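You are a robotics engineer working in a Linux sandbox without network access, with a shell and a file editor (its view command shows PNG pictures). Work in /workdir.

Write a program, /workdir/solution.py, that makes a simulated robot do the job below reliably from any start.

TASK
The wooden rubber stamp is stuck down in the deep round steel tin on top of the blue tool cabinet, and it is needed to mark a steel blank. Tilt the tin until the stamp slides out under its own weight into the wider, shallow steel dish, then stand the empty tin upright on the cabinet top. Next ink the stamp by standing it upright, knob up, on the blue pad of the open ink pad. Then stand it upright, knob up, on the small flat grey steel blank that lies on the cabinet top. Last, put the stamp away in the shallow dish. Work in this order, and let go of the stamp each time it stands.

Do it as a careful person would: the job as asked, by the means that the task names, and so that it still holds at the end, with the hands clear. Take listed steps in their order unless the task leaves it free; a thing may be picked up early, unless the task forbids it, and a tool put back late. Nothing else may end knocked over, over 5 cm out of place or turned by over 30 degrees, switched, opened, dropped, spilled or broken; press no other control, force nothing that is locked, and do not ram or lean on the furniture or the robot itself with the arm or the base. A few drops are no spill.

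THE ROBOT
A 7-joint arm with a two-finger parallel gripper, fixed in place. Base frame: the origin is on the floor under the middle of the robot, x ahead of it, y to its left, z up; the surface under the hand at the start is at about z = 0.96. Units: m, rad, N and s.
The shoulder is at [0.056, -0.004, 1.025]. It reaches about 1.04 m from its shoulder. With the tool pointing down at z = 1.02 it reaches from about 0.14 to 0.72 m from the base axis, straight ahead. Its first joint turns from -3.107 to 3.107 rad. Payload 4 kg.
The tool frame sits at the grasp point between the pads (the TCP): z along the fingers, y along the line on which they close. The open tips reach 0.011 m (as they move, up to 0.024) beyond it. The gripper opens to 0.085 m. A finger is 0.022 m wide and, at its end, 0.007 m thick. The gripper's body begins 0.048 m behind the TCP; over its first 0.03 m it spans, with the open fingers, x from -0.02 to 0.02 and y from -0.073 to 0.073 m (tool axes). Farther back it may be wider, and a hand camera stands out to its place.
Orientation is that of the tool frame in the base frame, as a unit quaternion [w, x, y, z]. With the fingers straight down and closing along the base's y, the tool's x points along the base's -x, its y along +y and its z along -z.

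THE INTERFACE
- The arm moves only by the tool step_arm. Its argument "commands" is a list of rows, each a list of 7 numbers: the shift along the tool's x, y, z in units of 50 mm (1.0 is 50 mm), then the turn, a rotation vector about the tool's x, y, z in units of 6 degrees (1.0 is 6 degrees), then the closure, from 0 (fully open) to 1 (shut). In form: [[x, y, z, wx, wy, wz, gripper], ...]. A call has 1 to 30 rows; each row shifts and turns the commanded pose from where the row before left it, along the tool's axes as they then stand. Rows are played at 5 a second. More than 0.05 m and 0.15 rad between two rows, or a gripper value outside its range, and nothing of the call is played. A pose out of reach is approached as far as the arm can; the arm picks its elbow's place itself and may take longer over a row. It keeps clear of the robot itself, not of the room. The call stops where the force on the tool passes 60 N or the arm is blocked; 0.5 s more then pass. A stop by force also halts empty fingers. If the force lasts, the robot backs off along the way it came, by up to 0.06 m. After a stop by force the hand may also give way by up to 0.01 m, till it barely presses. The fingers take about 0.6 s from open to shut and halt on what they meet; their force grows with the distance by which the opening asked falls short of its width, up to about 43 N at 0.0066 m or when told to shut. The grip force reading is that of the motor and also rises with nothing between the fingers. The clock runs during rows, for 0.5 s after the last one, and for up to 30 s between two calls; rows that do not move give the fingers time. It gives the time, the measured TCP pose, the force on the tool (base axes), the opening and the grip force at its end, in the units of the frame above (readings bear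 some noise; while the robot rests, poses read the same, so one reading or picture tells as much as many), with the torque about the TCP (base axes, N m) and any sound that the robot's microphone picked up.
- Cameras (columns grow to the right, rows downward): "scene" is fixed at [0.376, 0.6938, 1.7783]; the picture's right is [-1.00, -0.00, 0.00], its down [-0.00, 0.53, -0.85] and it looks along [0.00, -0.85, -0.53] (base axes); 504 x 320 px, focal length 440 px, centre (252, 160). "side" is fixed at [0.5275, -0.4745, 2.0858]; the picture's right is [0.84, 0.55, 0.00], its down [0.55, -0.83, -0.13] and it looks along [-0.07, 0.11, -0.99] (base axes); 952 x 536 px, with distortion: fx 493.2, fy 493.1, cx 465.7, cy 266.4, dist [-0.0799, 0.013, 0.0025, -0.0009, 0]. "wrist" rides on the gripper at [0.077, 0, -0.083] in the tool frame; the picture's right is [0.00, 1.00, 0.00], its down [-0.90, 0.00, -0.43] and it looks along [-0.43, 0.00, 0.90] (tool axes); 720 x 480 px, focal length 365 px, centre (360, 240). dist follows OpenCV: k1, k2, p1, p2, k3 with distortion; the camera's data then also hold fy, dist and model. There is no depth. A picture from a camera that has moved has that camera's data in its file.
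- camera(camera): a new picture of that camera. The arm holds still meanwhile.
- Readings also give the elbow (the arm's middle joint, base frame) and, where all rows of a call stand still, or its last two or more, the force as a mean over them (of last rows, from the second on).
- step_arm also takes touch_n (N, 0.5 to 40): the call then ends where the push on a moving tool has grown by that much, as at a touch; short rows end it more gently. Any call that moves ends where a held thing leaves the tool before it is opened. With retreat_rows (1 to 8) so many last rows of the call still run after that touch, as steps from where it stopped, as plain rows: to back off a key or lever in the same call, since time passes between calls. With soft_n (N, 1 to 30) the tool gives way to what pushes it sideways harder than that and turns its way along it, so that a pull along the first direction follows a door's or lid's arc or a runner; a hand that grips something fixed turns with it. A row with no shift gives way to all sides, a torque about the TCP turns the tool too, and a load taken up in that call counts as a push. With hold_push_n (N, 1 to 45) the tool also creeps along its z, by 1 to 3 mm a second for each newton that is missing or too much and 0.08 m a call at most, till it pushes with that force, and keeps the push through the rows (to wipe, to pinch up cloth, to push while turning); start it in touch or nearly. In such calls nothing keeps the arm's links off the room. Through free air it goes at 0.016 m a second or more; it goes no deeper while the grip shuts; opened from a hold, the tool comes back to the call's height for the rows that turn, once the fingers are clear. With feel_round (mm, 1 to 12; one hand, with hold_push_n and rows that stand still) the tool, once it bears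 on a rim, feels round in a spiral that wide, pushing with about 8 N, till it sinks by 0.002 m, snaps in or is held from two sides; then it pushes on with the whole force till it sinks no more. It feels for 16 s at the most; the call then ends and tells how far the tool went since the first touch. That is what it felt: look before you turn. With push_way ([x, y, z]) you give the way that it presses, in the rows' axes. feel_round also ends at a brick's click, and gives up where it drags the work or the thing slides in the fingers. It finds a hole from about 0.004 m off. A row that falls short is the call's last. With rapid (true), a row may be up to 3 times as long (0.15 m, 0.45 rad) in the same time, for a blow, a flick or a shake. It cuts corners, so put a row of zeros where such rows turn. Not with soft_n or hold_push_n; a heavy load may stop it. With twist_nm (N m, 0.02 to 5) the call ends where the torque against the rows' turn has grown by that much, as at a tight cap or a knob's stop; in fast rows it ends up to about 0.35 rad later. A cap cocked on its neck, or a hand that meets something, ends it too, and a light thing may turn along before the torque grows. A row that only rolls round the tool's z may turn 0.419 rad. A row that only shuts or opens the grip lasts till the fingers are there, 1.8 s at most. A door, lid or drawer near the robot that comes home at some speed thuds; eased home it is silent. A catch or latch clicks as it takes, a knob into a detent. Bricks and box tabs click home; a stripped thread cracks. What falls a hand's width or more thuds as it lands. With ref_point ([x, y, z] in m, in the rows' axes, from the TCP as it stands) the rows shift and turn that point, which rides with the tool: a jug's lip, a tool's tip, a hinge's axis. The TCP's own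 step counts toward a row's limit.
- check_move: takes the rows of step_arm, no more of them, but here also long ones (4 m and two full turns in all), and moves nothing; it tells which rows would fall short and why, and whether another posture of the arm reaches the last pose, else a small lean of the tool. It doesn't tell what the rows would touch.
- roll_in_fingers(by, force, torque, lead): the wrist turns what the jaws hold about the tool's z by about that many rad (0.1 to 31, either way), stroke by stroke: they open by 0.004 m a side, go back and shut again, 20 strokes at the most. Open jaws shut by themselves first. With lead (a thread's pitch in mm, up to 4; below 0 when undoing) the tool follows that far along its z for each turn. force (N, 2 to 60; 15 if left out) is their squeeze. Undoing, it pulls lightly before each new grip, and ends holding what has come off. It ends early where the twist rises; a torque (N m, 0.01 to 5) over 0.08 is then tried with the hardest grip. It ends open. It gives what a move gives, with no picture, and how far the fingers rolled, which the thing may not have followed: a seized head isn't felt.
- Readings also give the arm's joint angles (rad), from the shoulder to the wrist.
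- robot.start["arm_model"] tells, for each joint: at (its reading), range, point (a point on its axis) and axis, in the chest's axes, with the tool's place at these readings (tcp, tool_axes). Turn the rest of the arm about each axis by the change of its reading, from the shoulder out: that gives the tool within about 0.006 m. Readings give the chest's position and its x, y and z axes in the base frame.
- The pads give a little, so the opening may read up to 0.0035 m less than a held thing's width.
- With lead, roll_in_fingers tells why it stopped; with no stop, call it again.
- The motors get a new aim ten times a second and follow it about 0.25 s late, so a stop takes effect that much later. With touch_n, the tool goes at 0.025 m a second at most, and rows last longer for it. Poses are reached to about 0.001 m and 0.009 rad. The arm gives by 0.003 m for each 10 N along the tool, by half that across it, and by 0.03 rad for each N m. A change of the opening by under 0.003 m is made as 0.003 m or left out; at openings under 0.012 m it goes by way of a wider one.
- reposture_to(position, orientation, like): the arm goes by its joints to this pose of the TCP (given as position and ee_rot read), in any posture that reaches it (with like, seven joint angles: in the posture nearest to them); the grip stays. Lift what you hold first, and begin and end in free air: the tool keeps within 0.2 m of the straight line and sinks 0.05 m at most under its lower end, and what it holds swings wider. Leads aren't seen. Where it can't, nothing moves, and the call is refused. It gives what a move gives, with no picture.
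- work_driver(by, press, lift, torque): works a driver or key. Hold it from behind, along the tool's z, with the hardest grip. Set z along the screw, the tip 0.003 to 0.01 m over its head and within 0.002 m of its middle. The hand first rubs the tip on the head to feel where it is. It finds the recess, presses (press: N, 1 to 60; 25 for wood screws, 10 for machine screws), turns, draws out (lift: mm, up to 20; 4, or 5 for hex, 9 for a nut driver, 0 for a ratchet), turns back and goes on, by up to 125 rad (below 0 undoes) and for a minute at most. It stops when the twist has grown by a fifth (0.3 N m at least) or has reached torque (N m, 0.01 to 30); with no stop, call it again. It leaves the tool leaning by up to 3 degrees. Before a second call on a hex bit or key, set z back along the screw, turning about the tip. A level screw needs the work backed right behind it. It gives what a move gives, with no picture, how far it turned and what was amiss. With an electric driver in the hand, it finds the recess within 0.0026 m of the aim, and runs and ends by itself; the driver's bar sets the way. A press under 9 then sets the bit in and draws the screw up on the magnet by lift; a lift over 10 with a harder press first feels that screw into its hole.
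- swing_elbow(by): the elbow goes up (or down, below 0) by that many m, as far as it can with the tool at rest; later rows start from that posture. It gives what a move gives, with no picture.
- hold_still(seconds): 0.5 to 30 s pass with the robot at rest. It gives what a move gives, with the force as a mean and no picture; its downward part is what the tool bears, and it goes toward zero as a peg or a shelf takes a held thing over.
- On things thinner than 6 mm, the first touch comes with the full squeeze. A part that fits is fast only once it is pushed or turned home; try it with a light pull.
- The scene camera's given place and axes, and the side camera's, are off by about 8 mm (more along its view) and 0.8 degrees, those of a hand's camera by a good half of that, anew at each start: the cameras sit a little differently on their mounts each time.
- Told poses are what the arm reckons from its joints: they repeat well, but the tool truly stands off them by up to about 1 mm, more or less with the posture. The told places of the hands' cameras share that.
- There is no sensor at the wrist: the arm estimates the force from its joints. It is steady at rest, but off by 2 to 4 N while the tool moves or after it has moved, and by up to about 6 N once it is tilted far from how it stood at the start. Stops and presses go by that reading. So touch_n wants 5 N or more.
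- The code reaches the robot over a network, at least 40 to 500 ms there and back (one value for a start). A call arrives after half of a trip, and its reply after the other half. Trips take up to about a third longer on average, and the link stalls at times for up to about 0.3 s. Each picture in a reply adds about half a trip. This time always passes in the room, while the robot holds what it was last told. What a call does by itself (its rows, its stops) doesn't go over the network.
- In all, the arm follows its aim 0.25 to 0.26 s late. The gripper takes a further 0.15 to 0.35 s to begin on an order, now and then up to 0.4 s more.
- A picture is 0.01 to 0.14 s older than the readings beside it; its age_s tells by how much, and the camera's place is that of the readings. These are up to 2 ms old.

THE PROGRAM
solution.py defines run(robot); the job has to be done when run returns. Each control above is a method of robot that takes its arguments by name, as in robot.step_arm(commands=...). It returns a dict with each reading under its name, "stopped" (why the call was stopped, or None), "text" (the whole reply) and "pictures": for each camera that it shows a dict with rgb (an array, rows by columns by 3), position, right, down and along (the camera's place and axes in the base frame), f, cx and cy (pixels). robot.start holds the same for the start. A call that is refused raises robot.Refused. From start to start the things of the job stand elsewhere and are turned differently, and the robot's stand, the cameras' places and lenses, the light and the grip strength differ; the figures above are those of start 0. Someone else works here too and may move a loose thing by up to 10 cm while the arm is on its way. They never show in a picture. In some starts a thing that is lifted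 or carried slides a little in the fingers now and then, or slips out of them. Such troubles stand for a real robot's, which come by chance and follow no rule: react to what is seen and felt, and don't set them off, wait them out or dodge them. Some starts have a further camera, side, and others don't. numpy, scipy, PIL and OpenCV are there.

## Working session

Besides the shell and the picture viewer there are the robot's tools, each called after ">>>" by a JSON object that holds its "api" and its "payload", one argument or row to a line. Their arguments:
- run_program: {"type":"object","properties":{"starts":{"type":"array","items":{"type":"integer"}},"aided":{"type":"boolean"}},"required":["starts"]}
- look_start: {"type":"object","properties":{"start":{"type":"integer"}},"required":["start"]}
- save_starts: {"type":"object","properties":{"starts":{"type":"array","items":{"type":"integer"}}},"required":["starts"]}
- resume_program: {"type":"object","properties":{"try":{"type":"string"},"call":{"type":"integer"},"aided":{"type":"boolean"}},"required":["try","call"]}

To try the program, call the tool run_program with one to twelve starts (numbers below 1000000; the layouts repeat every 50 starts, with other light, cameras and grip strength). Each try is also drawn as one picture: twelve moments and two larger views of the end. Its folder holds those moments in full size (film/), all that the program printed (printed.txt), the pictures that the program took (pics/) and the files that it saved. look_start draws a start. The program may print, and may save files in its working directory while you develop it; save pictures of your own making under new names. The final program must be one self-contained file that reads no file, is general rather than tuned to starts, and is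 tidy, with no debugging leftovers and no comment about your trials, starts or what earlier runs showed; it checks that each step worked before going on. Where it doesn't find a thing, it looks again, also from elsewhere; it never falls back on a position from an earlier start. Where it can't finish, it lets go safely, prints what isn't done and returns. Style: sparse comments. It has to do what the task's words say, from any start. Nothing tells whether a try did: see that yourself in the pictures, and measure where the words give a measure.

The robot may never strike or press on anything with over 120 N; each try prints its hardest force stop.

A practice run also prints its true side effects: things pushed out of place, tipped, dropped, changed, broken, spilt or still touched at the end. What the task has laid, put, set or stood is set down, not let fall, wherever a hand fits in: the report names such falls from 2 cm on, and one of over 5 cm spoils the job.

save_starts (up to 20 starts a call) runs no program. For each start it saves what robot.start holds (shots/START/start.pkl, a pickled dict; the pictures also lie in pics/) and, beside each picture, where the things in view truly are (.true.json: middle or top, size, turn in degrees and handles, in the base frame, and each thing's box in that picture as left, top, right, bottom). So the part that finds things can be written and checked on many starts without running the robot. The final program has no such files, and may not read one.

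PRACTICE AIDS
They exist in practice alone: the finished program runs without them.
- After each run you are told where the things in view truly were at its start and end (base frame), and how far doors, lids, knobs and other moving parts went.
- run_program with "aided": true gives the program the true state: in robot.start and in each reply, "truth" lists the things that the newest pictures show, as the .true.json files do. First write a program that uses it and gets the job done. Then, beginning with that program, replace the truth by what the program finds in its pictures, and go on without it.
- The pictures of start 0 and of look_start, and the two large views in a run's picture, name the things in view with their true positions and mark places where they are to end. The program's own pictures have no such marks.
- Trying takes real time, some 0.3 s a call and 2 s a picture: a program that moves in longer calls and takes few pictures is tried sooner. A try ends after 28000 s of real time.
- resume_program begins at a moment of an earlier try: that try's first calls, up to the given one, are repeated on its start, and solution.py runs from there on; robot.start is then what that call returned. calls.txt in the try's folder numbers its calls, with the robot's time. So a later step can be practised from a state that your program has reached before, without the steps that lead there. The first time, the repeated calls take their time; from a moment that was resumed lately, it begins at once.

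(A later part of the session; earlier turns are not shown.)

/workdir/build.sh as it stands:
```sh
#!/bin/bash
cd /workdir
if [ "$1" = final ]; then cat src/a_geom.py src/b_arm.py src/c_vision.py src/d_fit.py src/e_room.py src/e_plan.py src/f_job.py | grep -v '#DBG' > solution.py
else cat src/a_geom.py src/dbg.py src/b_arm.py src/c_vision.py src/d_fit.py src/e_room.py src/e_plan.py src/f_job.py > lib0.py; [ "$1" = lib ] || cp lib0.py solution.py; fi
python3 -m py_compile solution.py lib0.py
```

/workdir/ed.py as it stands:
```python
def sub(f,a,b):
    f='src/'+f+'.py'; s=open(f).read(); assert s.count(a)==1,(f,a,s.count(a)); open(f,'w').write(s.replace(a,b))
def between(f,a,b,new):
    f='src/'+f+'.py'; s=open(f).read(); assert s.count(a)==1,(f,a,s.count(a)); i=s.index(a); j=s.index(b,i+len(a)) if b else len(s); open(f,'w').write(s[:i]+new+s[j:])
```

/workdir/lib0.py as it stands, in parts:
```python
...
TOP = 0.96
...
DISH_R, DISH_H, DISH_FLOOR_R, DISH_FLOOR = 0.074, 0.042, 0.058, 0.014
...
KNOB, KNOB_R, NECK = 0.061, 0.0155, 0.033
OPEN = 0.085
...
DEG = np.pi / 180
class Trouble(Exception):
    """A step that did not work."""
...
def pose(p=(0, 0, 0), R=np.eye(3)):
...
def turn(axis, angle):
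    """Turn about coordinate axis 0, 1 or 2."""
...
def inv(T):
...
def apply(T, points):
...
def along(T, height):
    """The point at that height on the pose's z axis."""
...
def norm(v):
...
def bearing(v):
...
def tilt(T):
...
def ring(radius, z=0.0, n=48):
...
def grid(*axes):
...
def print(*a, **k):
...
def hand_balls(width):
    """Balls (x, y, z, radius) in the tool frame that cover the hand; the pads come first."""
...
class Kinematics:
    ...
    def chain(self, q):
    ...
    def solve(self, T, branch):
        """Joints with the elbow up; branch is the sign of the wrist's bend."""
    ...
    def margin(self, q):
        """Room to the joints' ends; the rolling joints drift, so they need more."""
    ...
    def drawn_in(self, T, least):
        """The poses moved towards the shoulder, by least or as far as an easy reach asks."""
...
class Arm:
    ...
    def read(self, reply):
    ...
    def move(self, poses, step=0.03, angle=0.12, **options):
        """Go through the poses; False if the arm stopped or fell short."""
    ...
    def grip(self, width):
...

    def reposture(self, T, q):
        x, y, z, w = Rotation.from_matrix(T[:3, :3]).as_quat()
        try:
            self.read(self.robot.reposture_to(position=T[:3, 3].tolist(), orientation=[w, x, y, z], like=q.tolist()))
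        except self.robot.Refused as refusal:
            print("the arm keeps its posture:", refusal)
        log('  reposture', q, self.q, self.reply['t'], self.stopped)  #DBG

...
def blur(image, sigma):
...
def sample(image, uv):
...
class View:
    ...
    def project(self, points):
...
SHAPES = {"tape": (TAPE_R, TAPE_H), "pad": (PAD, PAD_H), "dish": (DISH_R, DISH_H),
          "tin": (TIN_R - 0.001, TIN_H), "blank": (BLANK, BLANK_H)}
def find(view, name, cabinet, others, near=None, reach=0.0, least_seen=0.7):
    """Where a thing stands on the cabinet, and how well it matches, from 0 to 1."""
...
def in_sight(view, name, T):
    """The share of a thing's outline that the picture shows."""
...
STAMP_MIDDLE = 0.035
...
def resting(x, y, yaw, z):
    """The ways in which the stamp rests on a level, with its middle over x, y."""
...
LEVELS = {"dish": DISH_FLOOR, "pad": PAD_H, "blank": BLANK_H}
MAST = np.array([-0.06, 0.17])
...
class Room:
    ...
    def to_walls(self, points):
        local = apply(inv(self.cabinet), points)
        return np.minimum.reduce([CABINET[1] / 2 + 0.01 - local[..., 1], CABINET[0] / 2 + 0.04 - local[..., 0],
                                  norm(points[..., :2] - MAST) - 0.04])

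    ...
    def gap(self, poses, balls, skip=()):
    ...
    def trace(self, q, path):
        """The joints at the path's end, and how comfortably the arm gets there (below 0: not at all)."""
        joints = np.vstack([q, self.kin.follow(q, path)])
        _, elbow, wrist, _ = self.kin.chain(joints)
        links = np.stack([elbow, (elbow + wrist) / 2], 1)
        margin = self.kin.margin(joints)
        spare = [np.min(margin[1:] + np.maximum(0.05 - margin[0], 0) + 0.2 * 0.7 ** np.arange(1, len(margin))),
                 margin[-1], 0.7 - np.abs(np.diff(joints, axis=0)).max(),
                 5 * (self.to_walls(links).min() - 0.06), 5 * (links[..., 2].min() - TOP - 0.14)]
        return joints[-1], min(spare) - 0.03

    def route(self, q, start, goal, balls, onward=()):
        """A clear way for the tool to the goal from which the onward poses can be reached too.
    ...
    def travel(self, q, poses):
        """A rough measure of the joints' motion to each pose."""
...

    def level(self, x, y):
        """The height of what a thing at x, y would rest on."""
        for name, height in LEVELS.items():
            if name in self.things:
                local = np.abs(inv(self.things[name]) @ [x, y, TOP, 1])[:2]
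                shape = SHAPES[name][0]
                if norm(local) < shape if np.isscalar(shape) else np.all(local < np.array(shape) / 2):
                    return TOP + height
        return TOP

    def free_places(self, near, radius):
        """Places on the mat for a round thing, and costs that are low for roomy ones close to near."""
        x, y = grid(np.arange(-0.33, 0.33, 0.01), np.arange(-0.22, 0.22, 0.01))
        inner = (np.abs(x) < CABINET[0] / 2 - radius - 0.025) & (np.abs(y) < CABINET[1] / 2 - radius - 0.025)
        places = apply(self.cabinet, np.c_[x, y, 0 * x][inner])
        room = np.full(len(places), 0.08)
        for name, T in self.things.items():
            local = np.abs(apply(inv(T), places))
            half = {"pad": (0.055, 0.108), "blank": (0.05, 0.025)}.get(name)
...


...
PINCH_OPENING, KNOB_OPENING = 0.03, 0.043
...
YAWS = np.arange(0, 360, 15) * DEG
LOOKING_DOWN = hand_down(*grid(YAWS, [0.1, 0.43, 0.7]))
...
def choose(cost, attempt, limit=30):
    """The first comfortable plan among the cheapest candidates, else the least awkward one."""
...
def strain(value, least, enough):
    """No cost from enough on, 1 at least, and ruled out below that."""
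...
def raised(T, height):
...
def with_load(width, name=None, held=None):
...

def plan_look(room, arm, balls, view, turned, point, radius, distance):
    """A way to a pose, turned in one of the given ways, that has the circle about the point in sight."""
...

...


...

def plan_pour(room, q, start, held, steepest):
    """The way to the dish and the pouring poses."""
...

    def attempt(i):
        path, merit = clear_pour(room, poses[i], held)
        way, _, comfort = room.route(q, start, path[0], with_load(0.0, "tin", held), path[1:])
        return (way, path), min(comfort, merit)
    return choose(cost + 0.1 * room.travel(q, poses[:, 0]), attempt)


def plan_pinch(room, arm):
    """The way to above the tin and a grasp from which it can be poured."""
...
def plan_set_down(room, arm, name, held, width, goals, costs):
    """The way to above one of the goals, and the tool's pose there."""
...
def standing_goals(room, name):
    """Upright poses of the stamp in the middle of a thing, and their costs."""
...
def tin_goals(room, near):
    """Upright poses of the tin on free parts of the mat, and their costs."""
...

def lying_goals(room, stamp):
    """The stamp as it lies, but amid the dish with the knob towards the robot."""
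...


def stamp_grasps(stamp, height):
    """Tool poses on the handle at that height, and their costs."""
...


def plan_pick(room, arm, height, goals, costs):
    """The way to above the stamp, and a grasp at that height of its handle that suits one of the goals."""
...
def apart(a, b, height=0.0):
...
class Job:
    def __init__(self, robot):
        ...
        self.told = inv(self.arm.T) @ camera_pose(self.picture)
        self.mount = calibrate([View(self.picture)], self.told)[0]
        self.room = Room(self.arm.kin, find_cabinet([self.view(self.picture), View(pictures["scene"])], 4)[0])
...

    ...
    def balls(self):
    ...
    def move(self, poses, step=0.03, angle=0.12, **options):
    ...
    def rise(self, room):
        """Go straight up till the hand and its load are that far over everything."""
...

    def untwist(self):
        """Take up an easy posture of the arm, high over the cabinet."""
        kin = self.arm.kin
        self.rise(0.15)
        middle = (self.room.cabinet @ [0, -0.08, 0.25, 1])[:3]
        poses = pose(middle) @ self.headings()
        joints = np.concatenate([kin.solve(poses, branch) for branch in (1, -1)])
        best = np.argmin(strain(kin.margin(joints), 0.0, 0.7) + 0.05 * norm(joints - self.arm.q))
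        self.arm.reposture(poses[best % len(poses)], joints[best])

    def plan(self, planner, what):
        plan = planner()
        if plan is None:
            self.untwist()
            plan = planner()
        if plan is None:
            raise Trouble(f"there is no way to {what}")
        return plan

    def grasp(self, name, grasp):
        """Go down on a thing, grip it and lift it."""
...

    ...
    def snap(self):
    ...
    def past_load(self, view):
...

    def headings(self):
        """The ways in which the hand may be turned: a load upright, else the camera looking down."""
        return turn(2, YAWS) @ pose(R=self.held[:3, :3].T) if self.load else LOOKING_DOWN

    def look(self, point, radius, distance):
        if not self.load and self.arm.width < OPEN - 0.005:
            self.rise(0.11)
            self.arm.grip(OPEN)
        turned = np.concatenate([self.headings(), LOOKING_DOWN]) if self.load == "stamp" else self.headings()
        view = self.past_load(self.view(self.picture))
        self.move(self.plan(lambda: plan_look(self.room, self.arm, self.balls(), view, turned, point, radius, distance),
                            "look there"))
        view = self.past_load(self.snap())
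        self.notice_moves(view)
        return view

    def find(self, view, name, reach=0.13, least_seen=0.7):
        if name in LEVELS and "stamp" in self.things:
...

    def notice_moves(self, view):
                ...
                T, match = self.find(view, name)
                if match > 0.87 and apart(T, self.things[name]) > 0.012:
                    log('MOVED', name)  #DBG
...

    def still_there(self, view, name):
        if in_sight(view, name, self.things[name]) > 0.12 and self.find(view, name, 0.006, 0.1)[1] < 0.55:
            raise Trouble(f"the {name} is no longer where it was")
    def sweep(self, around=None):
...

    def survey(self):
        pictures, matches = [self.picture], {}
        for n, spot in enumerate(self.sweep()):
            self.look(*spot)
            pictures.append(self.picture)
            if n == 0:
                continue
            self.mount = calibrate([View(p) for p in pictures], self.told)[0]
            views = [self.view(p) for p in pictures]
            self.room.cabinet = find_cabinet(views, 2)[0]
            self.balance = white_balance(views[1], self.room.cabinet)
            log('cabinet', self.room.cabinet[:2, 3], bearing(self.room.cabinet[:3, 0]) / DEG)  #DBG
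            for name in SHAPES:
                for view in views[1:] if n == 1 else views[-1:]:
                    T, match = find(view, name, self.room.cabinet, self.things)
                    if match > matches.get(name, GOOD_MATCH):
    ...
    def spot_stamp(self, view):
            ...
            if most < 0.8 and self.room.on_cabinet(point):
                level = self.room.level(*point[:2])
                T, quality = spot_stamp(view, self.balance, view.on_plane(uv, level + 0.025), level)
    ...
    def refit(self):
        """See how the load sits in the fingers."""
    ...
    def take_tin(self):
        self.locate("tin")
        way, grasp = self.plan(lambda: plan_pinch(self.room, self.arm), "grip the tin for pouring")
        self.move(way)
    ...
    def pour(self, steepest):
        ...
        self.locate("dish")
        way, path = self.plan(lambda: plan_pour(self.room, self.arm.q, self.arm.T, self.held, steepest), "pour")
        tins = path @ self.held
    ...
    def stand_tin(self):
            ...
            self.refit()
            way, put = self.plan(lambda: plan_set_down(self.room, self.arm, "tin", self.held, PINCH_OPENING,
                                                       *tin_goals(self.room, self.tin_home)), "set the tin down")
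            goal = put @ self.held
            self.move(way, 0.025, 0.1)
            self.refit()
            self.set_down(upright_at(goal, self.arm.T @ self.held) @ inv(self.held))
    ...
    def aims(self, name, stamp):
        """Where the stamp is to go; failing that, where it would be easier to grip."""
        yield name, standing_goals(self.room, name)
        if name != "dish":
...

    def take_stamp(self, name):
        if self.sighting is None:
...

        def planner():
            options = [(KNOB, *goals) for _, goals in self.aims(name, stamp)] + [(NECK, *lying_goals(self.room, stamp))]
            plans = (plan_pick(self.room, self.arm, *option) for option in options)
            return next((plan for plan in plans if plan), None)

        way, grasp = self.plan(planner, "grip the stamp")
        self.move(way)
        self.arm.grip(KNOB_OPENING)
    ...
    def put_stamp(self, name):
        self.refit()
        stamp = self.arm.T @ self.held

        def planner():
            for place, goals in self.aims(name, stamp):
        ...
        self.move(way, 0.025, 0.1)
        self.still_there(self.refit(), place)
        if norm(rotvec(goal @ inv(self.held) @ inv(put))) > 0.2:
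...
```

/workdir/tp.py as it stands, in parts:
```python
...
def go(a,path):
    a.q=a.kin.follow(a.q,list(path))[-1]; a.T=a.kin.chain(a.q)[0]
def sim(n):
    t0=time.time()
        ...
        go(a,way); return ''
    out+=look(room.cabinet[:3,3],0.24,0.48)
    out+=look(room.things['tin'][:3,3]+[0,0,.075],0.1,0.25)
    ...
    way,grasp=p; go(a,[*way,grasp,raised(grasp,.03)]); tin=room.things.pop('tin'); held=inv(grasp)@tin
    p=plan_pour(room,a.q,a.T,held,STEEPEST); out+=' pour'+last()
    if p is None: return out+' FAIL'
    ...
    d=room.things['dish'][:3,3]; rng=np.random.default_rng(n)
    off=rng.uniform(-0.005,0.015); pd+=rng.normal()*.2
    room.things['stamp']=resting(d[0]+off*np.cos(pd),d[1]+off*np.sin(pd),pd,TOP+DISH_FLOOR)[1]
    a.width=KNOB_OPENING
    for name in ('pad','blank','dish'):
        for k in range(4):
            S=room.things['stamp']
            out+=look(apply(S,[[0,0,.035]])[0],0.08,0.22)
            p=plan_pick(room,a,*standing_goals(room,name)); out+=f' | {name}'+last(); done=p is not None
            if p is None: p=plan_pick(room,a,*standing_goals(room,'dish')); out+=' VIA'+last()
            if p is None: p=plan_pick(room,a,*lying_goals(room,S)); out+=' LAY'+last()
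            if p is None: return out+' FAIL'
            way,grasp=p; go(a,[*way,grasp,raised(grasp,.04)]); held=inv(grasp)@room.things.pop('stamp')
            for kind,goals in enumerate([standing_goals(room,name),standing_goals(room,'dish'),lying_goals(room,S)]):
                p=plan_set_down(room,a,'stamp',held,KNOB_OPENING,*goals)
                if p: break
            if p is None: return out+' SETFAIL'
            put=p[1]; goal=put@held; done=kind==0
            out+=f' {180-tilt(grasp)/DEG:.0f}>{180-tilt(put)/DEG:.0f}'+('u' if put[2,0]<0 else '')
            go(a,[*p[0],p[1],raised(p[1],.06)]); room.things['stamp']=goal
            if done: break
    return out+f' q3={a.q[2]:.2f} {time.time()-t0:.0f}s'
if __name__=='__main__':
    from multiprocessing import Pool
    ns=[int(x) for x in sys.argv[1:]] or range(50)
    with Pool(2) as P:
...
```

View /workdir/v/m1.png

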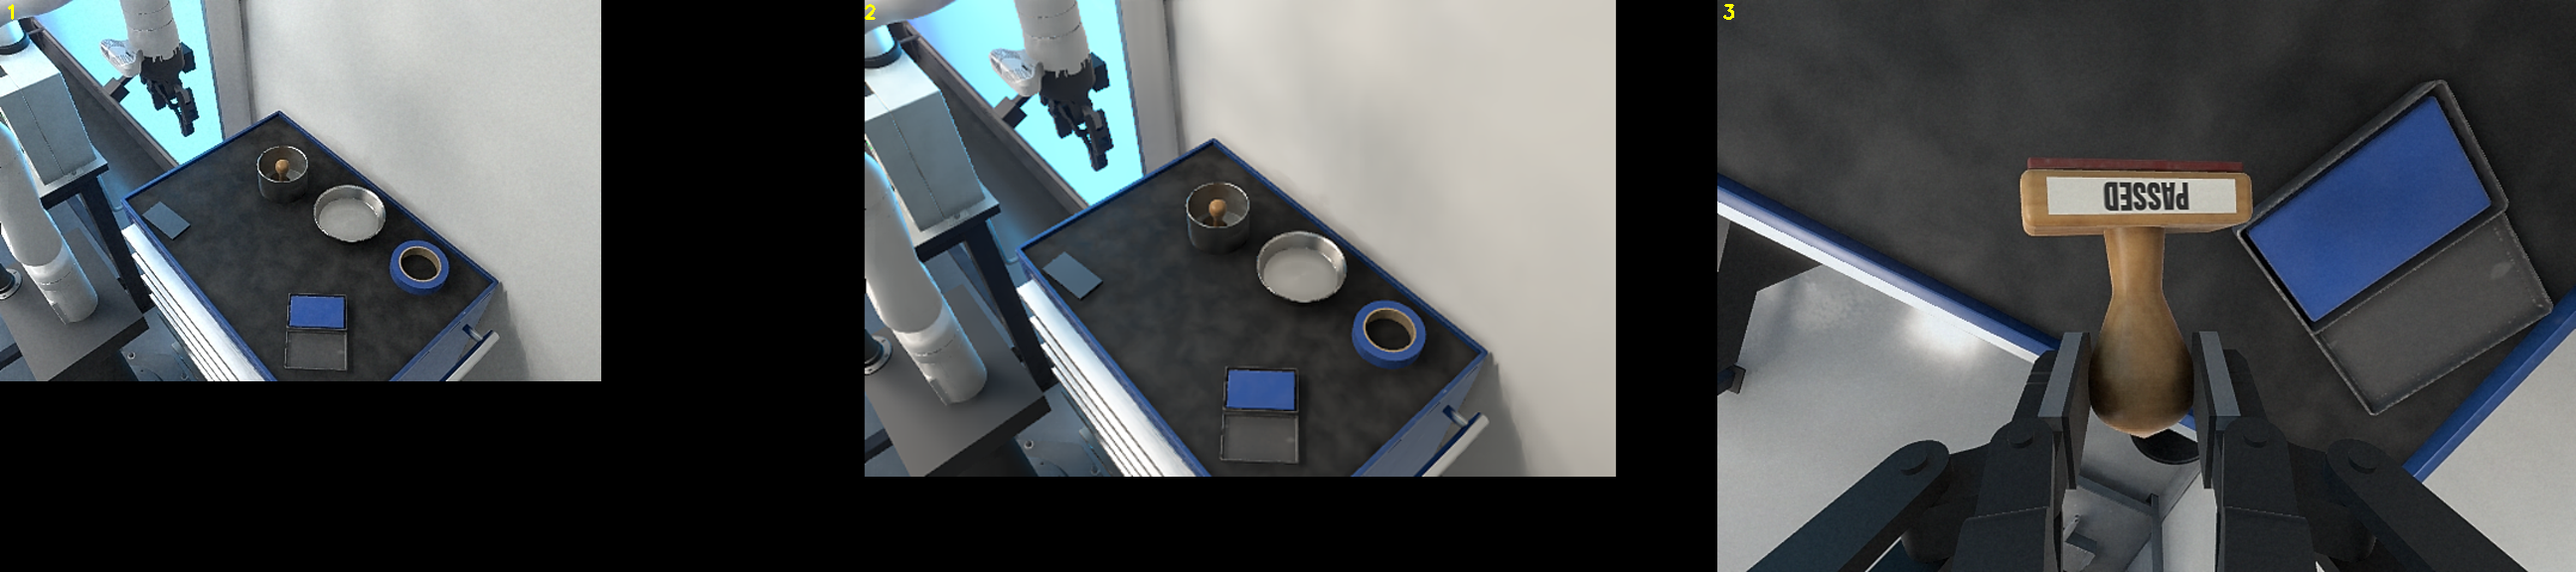

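```bash
cd /workdir; export OMP_NUM_THREADS=1 OPENBLAS_NUM_THREADS=1; python3 - <<'E'
from ed import *
sub('e_room','norm(points[..., :2] - MAST) - 0.04]','norm(points[..., :2] - MAST) - 0.08]')
sub('e_room','''        spare = [np.min(margin[1:] + np.maximum(0.05 - margin[0], 0) + 0.2 * 0.7 ** np.arange(1, len(margin))),
                 margin[-1], 0.7 - np.abs(np.diff(joints, axis=0)).max(),
''','''        steps = np.diff(joints, axis=0)
        spare = [np.min(margin[1:] + np.maximum(0.05 - margin[0], 0) + 0.2 * 0.7 ** np.arange(1, len(margin))),
                 margin[-1], 0.7 - np.abs(steps).max(), 0.6 - 0.045 * norm(steps).sum(),
''')
between('e_room','    def level(self, x, y):','    def free_places(','''    def under(self, point):
        """The name of the thing under the point, or None over the mat."""
        for name in LEVELS:
            if name in self.things:
                local, shape = np.abs(inv(self.things[name]) @ [*point, 1])[:2], SHAPES[name][0]
                if norm(local) < shape if np.isscalar(shape) else np.all(local < np.array(shape) / 2):
                    return name
        return None

''')
sub('f_job','level = self.room.level(*point[:2])','level = TOP + LEVELS.get(self.room.under(point), 0)')
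between('e_plan','def lying_goals(','def stamp_grasps(','''def spare_goals(room, stamp, upright):
    """Poses for a change of grip, in the dish or on the mat: upright, or as it lies with the knob towards the robot."""
    base = room.kin.shoulder * [1, 1, 0]
    outward = room.cabinet[:3, 3] * [1, 1, 0] - base
    places, costs = room.free_places(base + 0.48 * outward / norm(outward), 0.045)
    best = np.argsort(costs)[:72:12]
    places = np.vstack([along(room.things["dish"], DISH_FLOOR), places[best]])
    costs = np.r_[0, 0.2 + 4 * costs[best]]
    if upright:
        i, yaw = grid(np.arange(len(places)), YAWS)
        return pose(places[i]) @ turn(2, yaw), costs[i]
    i, off, flip = grid(np.arange(len(places)), np.arange(-90, 91, 30) * DEG, [0, np.pi])
    x, y, z = places[i].T
    poses = resting(x, y, bearing(base - places[i]) + off, z)[1 if abs(stamp[2, 0]) < 0.7 else 2]
    return poses @ turn(2, flip), costs[i] + 0.4 * np.abs(off)


''')
between('f_job','''        yield name, standing_goals''','    def take_stamp(','''        return [standing_goals(self.room, name), spare_goals(self.room, stamp, True),
                spare_goals(self.room, stamp, False)]

''')
sub('f_job','''            options = [(KNOB, *goals) for _, goals in self.aims(name, stamp)] + [(NECK, *lying_goals(self.room, stamp))]
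            plans = (plan_pick(self.room, self.arm, *option) for option in options)
            return next((plan for plan in plans if plan), None)

        way, grasp = self.plan(planner, "grip the stamp")
''','''@@''')
sub('f_job','''
        def planner():
@@''','''        aims = self.aims(name, stamp)
        options = [(KNOB, *goals) for goals in aims] + [(NECK, *aims[-1])]
        way, grasp = self.plan("grip the stamp", plan_pick, *options)
''')
between('f_job','''        stamp = self.arm.T @ self.held

        def planner():''','        goal = put @ self.held\n        self.move(way, 0.025, 0.1)\n        self.still','''        options = [("stamp", self.held, KNOB_OPENING, *goals) for goals in self.aims(name, self.arm.T @ self.held)]
        way, put = self.plan("set the stamp down", plan_set_down, *options)
''')
sub('f_job','self.still_there(self.refit(), place)','self.still_there(self.refit(), self.room.under(along(goal, STAMP_MIDDLE)))')
sub('f_job','''        if in_sight(view, name, self.things[name]) > 0.12 and self.find(view, name, 0.006, 0.1)[1] < 0.55:''','''        if name and in_sight(view, name, self.things[name]) > 0.12 and self.find(view, name, 0.006, 0.1)[1] < 0.45:''')
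between('f_job','    def untwist(self):','    def grasp(','''    def untwist(self):
        """Take up an easy posture of the arm, high over the cabinet."""
        self.rise(0.17)
        posture = plan_posture(self.room, self.arm.q, self.balls(), self.headings())
        if posture is not None:
            self.arm.reposture(posture)

    def plan(self, what, planner, *options):
        """The plan for the first option that has one, if need be from another posture."""
        for last in (False, True):
            for option in options:
                plan = planner(self.room, self.arm, *option)
                if plan is not None:
                    return plan
            if not last:
                self.untwist()
        raise Trouble(f"there is no way to {what}")

''')
sub('b_arm','''    def reposture(self, T, q):
''','''    def reposture(self, q):
        T = self.kin.chain(q)[0]
''')
sub('e_plan','def plan_look(','''def plan_posture(room, q, balls, turned):
    """Easy joint angles, with the tool over the cabinet and turned in one of the given ways, and a clear swing there."""
    poses = pose((room.cabinet @ [0, -0.1, 0.25, 1])[:3]) @ turned
    joints = np.concatenate([room.kin.solve(poses, branch) for branch in (1, -1)])

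    def attempt(i):
        swing = room.kin.chain(np.linspace(q, joints[i], 25))[0]
        return joints[i], 10 * (room.gap(swing, balls).min() - 0.015)
    return choose(strain(room.kin.margin(joints), 0.0, 0.9) + 0.05 * norm(joints - q), attempt)


def plan_look(''')
between('f_job','    def headings(self):','    def find(self','''    def headings(self):
        """The ways in which the hand may be turned: the tin upright, else the camera looking down."""
        return turn(2, YAWS) @ pose(R=self.held[:3, :3].T) if self.load == "tin" else LOOKING_DOWN

    def look(self, point, radius, distance):
        if not self.load and self.arm.width < OPEN - 0.005:
            self.rise(0.11)
            self.arm.grip(OPEN)
        if not self.load and abs(self.arm.q[2]) > 0.8:
            self.untwist()
        view = self.past_load(self.view(self.picture))
        self.move(self.plan("look there", plan_look, (self.balls(), view, self.headings(), point, radius, distance)))
        view = self.past_load(self.snap())
        self.notice_moves(view)
        return view

''')
sub('f_job','if match > 0.87 and apart(T, self.things[name]) > 0.012:','if match > 0.9 and in_sight(view, name, T) > 0.7 and apart(T, self.things[name]) > 0.012:')
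sub('f_job','self.plan(lambda: plan_pinch(self.room, self.arm), "grip the tin for pouring")','self.plan("grip the tin for pouring", plan_pinch, ())')
sub('f_job','self.plan(lambda: plan_pour(self.room, self.arm.q, self.arm.T, self.held, steepest), "pour")','self.plan("pour", plan_pour, (self.held, steepest))')
sub('e_plan','def plan_pour(room, q, start, held, steepest):','def plan_pour(room, arm, held, steepest):')
sub('e_plan','room.route(q, start, path[0], with_load(0.0, "tin", held), path[1:])\n        return (way, path)','room.route(arm.q, arm.T, path[0], with_load(0.0, "tin", held), path[1:])\n        return (way, path)')
sub('e_plan','choose(cost + 0.1 * room.travel(q, poses[:, 0]), attempt)','choose(cost + 0.1 * room.travel(arm.q, poses[:, 0]), attempt)')
between('f_job','''            way, put = self.plan(lambda: plan_set_down(self.room, self.arm, "tin"''','            goal = put','''            goals = tin_goals(self.room, self.tin_home)
            way, put = self.plan("set the tin down", plan_set_down, ("tin", self.held, PINCH_OPENING, *goals))
''')
between('f_job','    def survey(self):','            self.mount = calibrate','''    def survey(self):
        """Look over the cabinet, the least seen part first, till the things are found."""
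        self.untwist()
        pictures, matches, spots, views = [self.picture], {}, self.sweep(), []

        def seen(spot):
            points = spot[0] + np.vstack([ring(spot[1] * k, n=16) for k in (0.3, 0.6, 0.9)])
            return np.minimum(sum(sample(blur(view.free, 15), view.project(points)) > 0.95 for view in views), 2).mean()

        for n in range(len(spots)):
            self.look(*spots.pop(0 if n < 2 else np.argmin([seen(spot) for spot in spots])))
            pictures.append(self.picture)
            if n == 0:
                continue
''')
E
sed -i 's/plan_pour(room,a.q,a.T,held,STEEPEST)/plan_pour(room,a,held,STEEPEST)/' tp.py
python3 - <<'E'
s=open('/workdir/tp.py').read()
i=s.index("    for name in ('pad','blank','dish'):"); j=s.index("    return out+f' q3")
s=s[:i]+'''    for name in ('pad','blank','dish'):
        for k in range(4):
            S=room.things['stamp']
            if abs(a.q[2])>.8: untw(a,room)
            out+=look(apply(S,[[0,0,.035]])[0],0.08,0.22)
            aims=[standing_goals(room,name),spare_goals(room,S,True),spare_goals(room,S,False)]
            for j,(h,goals) in enumerate([(KNOB,g) for g in aims]+[(NECK,aims[2])]):
                p=plan_pick(room,a,h,*goals)
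                if p: break
            out+=f' | {name[0]}{j}'+last()
            if p is None: return out+' FAIL'
            way,grasp=p; go(a,[*way,grasp,raised(grasp,.04)]); held=inv(grasp)@room.things.pop('stamp')
            for kind,goals in enumerate([standing_goals(room,name),spare_goals(room,S,True),spare_goals(room,S,False)]):
                p=plan_set_down(room,a,'stamp',held,KNOB_OPENING,*goals)
                if p: break
            if p is None: return out+' SETFAIL'
            put=p[1]; goal=put@held
            out+=f' {180-tilt(grasp)/DEG:.0f}>{180-tilt(put)/DEG:.0f}'+('' if kind==0 else f' VIA{kind}{room.under(along(goal,.035))}')
            go(a,[*p[0],p[1],raised(p[1],.06)]); room.things['stamp']=goal
            if kind==0: break
'''+s[j:]
s=s.replace("def sim(n):","""def untw(a,room):
    if a.T[2,3]<TOP+.19: go(a,[a.kin.drawn_in(raised(a.T,TOP+.19-a.T[2,3]),0)])
    q=plan_posture(room,a.q,hand_balls(OPEN),LOOKING_DOWN)
    if q is None: print('NOPOSTURE'); return
    a.q=q; a.T=a.kin.chain(q)[0]
def sim(n):""").replace("    out+=look(room.cabinet[:3,3]","    untw(a,room)\n    out+=look(room.cabinet[:3,3]").replace("off=rng.uniform(-0.005,0.015); pd+=rng.normal()*.2","off=rng.uniform(0.0,0.018); pd+=rng.normal()*.6")
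open('/workdir/tp.py','w').write(s)
E
./build.sh; time python3 tp.py > tp1.txt; sed 's/\[[^]]*\]//g' tp1.txt | cut -c1-120
```

```text
0: pinch pour lip29,42 dir96 set d10 | p0 22>67 | b0 15>15 | d0 15>15 q3=-0.54 2s
1: pinch pour lip29,42 dir-121 set d21 | p0 38>52 | b0 15>15 | d0 15>15 q3=-0.04 1s
2: pinch pour lip29,42 dir72 set d45 | p0 15>75 | b0 8>8 | d0 15>15 q3=0.14 2s
3: pinch pour lip29,42 dir-127 set d55 | p0 38>52 | b0 22>22 | d0 8>7 q3=-0.17 3s
4: pinch pour lip29,42 dir69 set d15 | p0 15>75 | b0 7>8 | d0 8>7 q3=-0.30 5s
5: pinch pour lip29,42 dir91 set d17 | p0 15>90 | b0 0>0 | d0 15>15 q3=-0.26 2s
6: pinch pour lip29,42 dir71 set d30 | p0 30>60 | b0 0>0 | d0 0>0 q3=0.22 1s
7: pinch pour lip29,42 dir-97 set d28 | p0 30>60 | b0 15>15 | d0 15>15 q3=-0.27 1s
8: pinch pour lip29,42 dir-73 set d10 | p0 22>68 | b0 15>15 | d0 15>15 q3=-0.31 2s
9: pinch pour lip29,42 dir75 set d22 | p0 22>67 | b0 15>15 | d0 15>15 q3=-0.08 2s
10: pinch pour lip29,42 dir99 set d30 | p2 15>15 VIA2dish | p0 27>68 | b0 0>0 | d0 8>8 q3=-0.30 11s
11: pinch pour lip29,42 dir100 set d25 | p0 38>52 | b0 0>0 | d0 22>22 q3=-0.41 6s
12: pinch pour lip29,42 dir100 set d18 | p0 22>68 | b0 30>30 | d0 15>15 q3=0.06 1s
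13: pinch pour lip29,42 dir87 set d36 | p2 15>15 VIA2None | p0 45>45 | b0 15>15 | d0 15>15 q3=0.02 3s
14: pinch pour lip29,42 dir109 set d30 | p0 15>90 | b0 8>8 | d0 23>22 q3=-0.83 6s
15: pinch pour lip29,42 dir101 set d33 | p0 30>60 | b0 15>15 | d0 22>22 q3=-0.53 1s
16: pinch pour lip29,42 dir94 set d15 | p0 22>68 | b0 22>22 | d0 8>8 q3=-0.56 1s
17: pinch pour lip29,42 dir-73 set d13 | p0 21>75 | b0 15>15 | d0 8>8 q3=0.17 1s
18: pinch pour lip29,42 dir67 set d57 | p0 8>82 | b0 30>30 | d0 0>0 q3=0.11 1s
19: pinch pour lip29,42 dir93 set d60 | p0 30>60 | b0 30>30 | d0 30>30 q3=1.01 6s
20: pinch pour lip29,42 dir85 set d23 | p0 22>68 | b0 15>15 | d0 0>0 q3=-0.30 1s
21: pinch pour lip29,42 dir-114 set d23 | p0 21>75 | b0 22>22 | d0 15>15 q3=0.05 3s
22: pinch pour lip29,42 dir-99 set d220 | p0 30>60 | b0 15>15 | d0 15>15 q3=-0.12 1s
23: pinch pour lip29,42 dir113 set d27 | p0 22>68 | b0 8>8 | d0 15>15 q3=-0.36 3s
24: pinch pour lip29,42 dir80 set d50 | p0 30>60 | b0 15>15 | d0 0>0 q3=-0.05 3s
25: pinch pour lip29,42 dir83 set d13 | p0 22>67 | b0 8>8 | d0 0>0 q3=-0.56 2s
26: pinch pour lip29,42 dir124 set d11 | p2 15>15 VIA2None | p0 37>52 | b0 15>15 | d0 22>22 q3=-0.48 6s
27: pinch pour lip29,42 dir84 set d4 | p0 30>60 | b0 15>15 | d0 8>8 q3=-0.65 3s
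28: pinch pour lip29,42 dir95 set d27 | p0 30>60 | b0 15>15 | d0 15>15 q3=-0.39 1s
29: pinch pour lip29,42 dir-96 set d13 | p0 30>60 | b0 30>30 | d0 0>0 q3=-0.17 1s
30: pinch pour lip29,42 dir99 set d27 | p0 30>60 | b0 15>15 | d0 15>15 q3=-0.61 1s
31: pinch pour lip29,42 dir-85 set d38 | p0 22>68 | b0 8>8 | d0 0>0 q3=0.07 4s
32: pinch pour lip29,42 dir-98 set d10 | p0 15>75 | b0 15>15 | d0 15>15 q3=-0.52 2s
33: pinch pour lip29,42 dir84 set d53 | p0 27>68 | b0 0>0 | d0 8>8 q3=0.06 2s
34: pinch pour lip29,42 dir74 set d16 | p0 22>68 | b0 0>0 | d0 0>0 q3=0.07 2s
35: pinch pour lip29,42 dir-87 set d7 | p0 22>68 | b0 15>15 | d0 15>15 q3=0.38 2s
36: pinch pour lip29,42 dir71 set d61 | p0 22>68 | b0 22>22 | d0 0>0 q3=-0.31 1s
37: pinch pour lip29,42 dir74 set d50 | p0 21>75 | b0 30>30 | d0 8>8 q3=-0.28 3s
38: pinch pour lip29,42 dir63 set d28 | p0 22>68 | b0 0>0 | d0 15>15 q3=0.10 1s
39: pinch pour lip29,42 dir85 set d25 | p0 22>68 | b0 22>22 | d0 8>8 q3=-0.72 2s
40: pinch pour lip29,42 dir107 set d35 | p0 17>82 | b0 15>15 | d0 15>15 q3=0.10 3s
41: pinch pour lip29,42 dir76 set d6 | p0 38>52 | b0 0>0 | d0 0>0 q3=0.15 2s
42: pinch pour lip29,42 dir-74 set d14 | p0 30>60 | b0 15>15 | d0 22>22 q3=-0.19 3s
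43: pinch pour lip29,42 dir85 set d12 | p0 22>68 | b0 23>22 | d0 0>0 q3=-0.02 1s
44: pinch pour lip29,42 dir85 set d31 | p0 27>68 | b0 15>15 | d0 15>15 q3=0.19 1s
45: pinch pour lip29,42 dir79 set d20 | p0 15>90 | b0 38>38 | d0 15>15 q3=-0.00 4s
46: pinch pour lip29,42 dir78 set d12 | p0 30>60 | b0 15>15 | d0 0>0 q3=-0.21 1s
47: pinch pour lip29,42 dir-96 set d7 | p0 22>67 | b0 15>15 | d0 15>15 q3=-0.08 2s
48: pinch pour lip29,42 dir68 set d65 | p0 22>68 | b0 15>15 | d0 0>0 q3=-0.34 2s
49: pinch pour lip29,42 dir121 set d29 | p0 22>67 | b0 15>15 | d0 22>22 q3=0.04 4s
real	1m6.401s
user	2m7.393s
sys	0m1.030s
```

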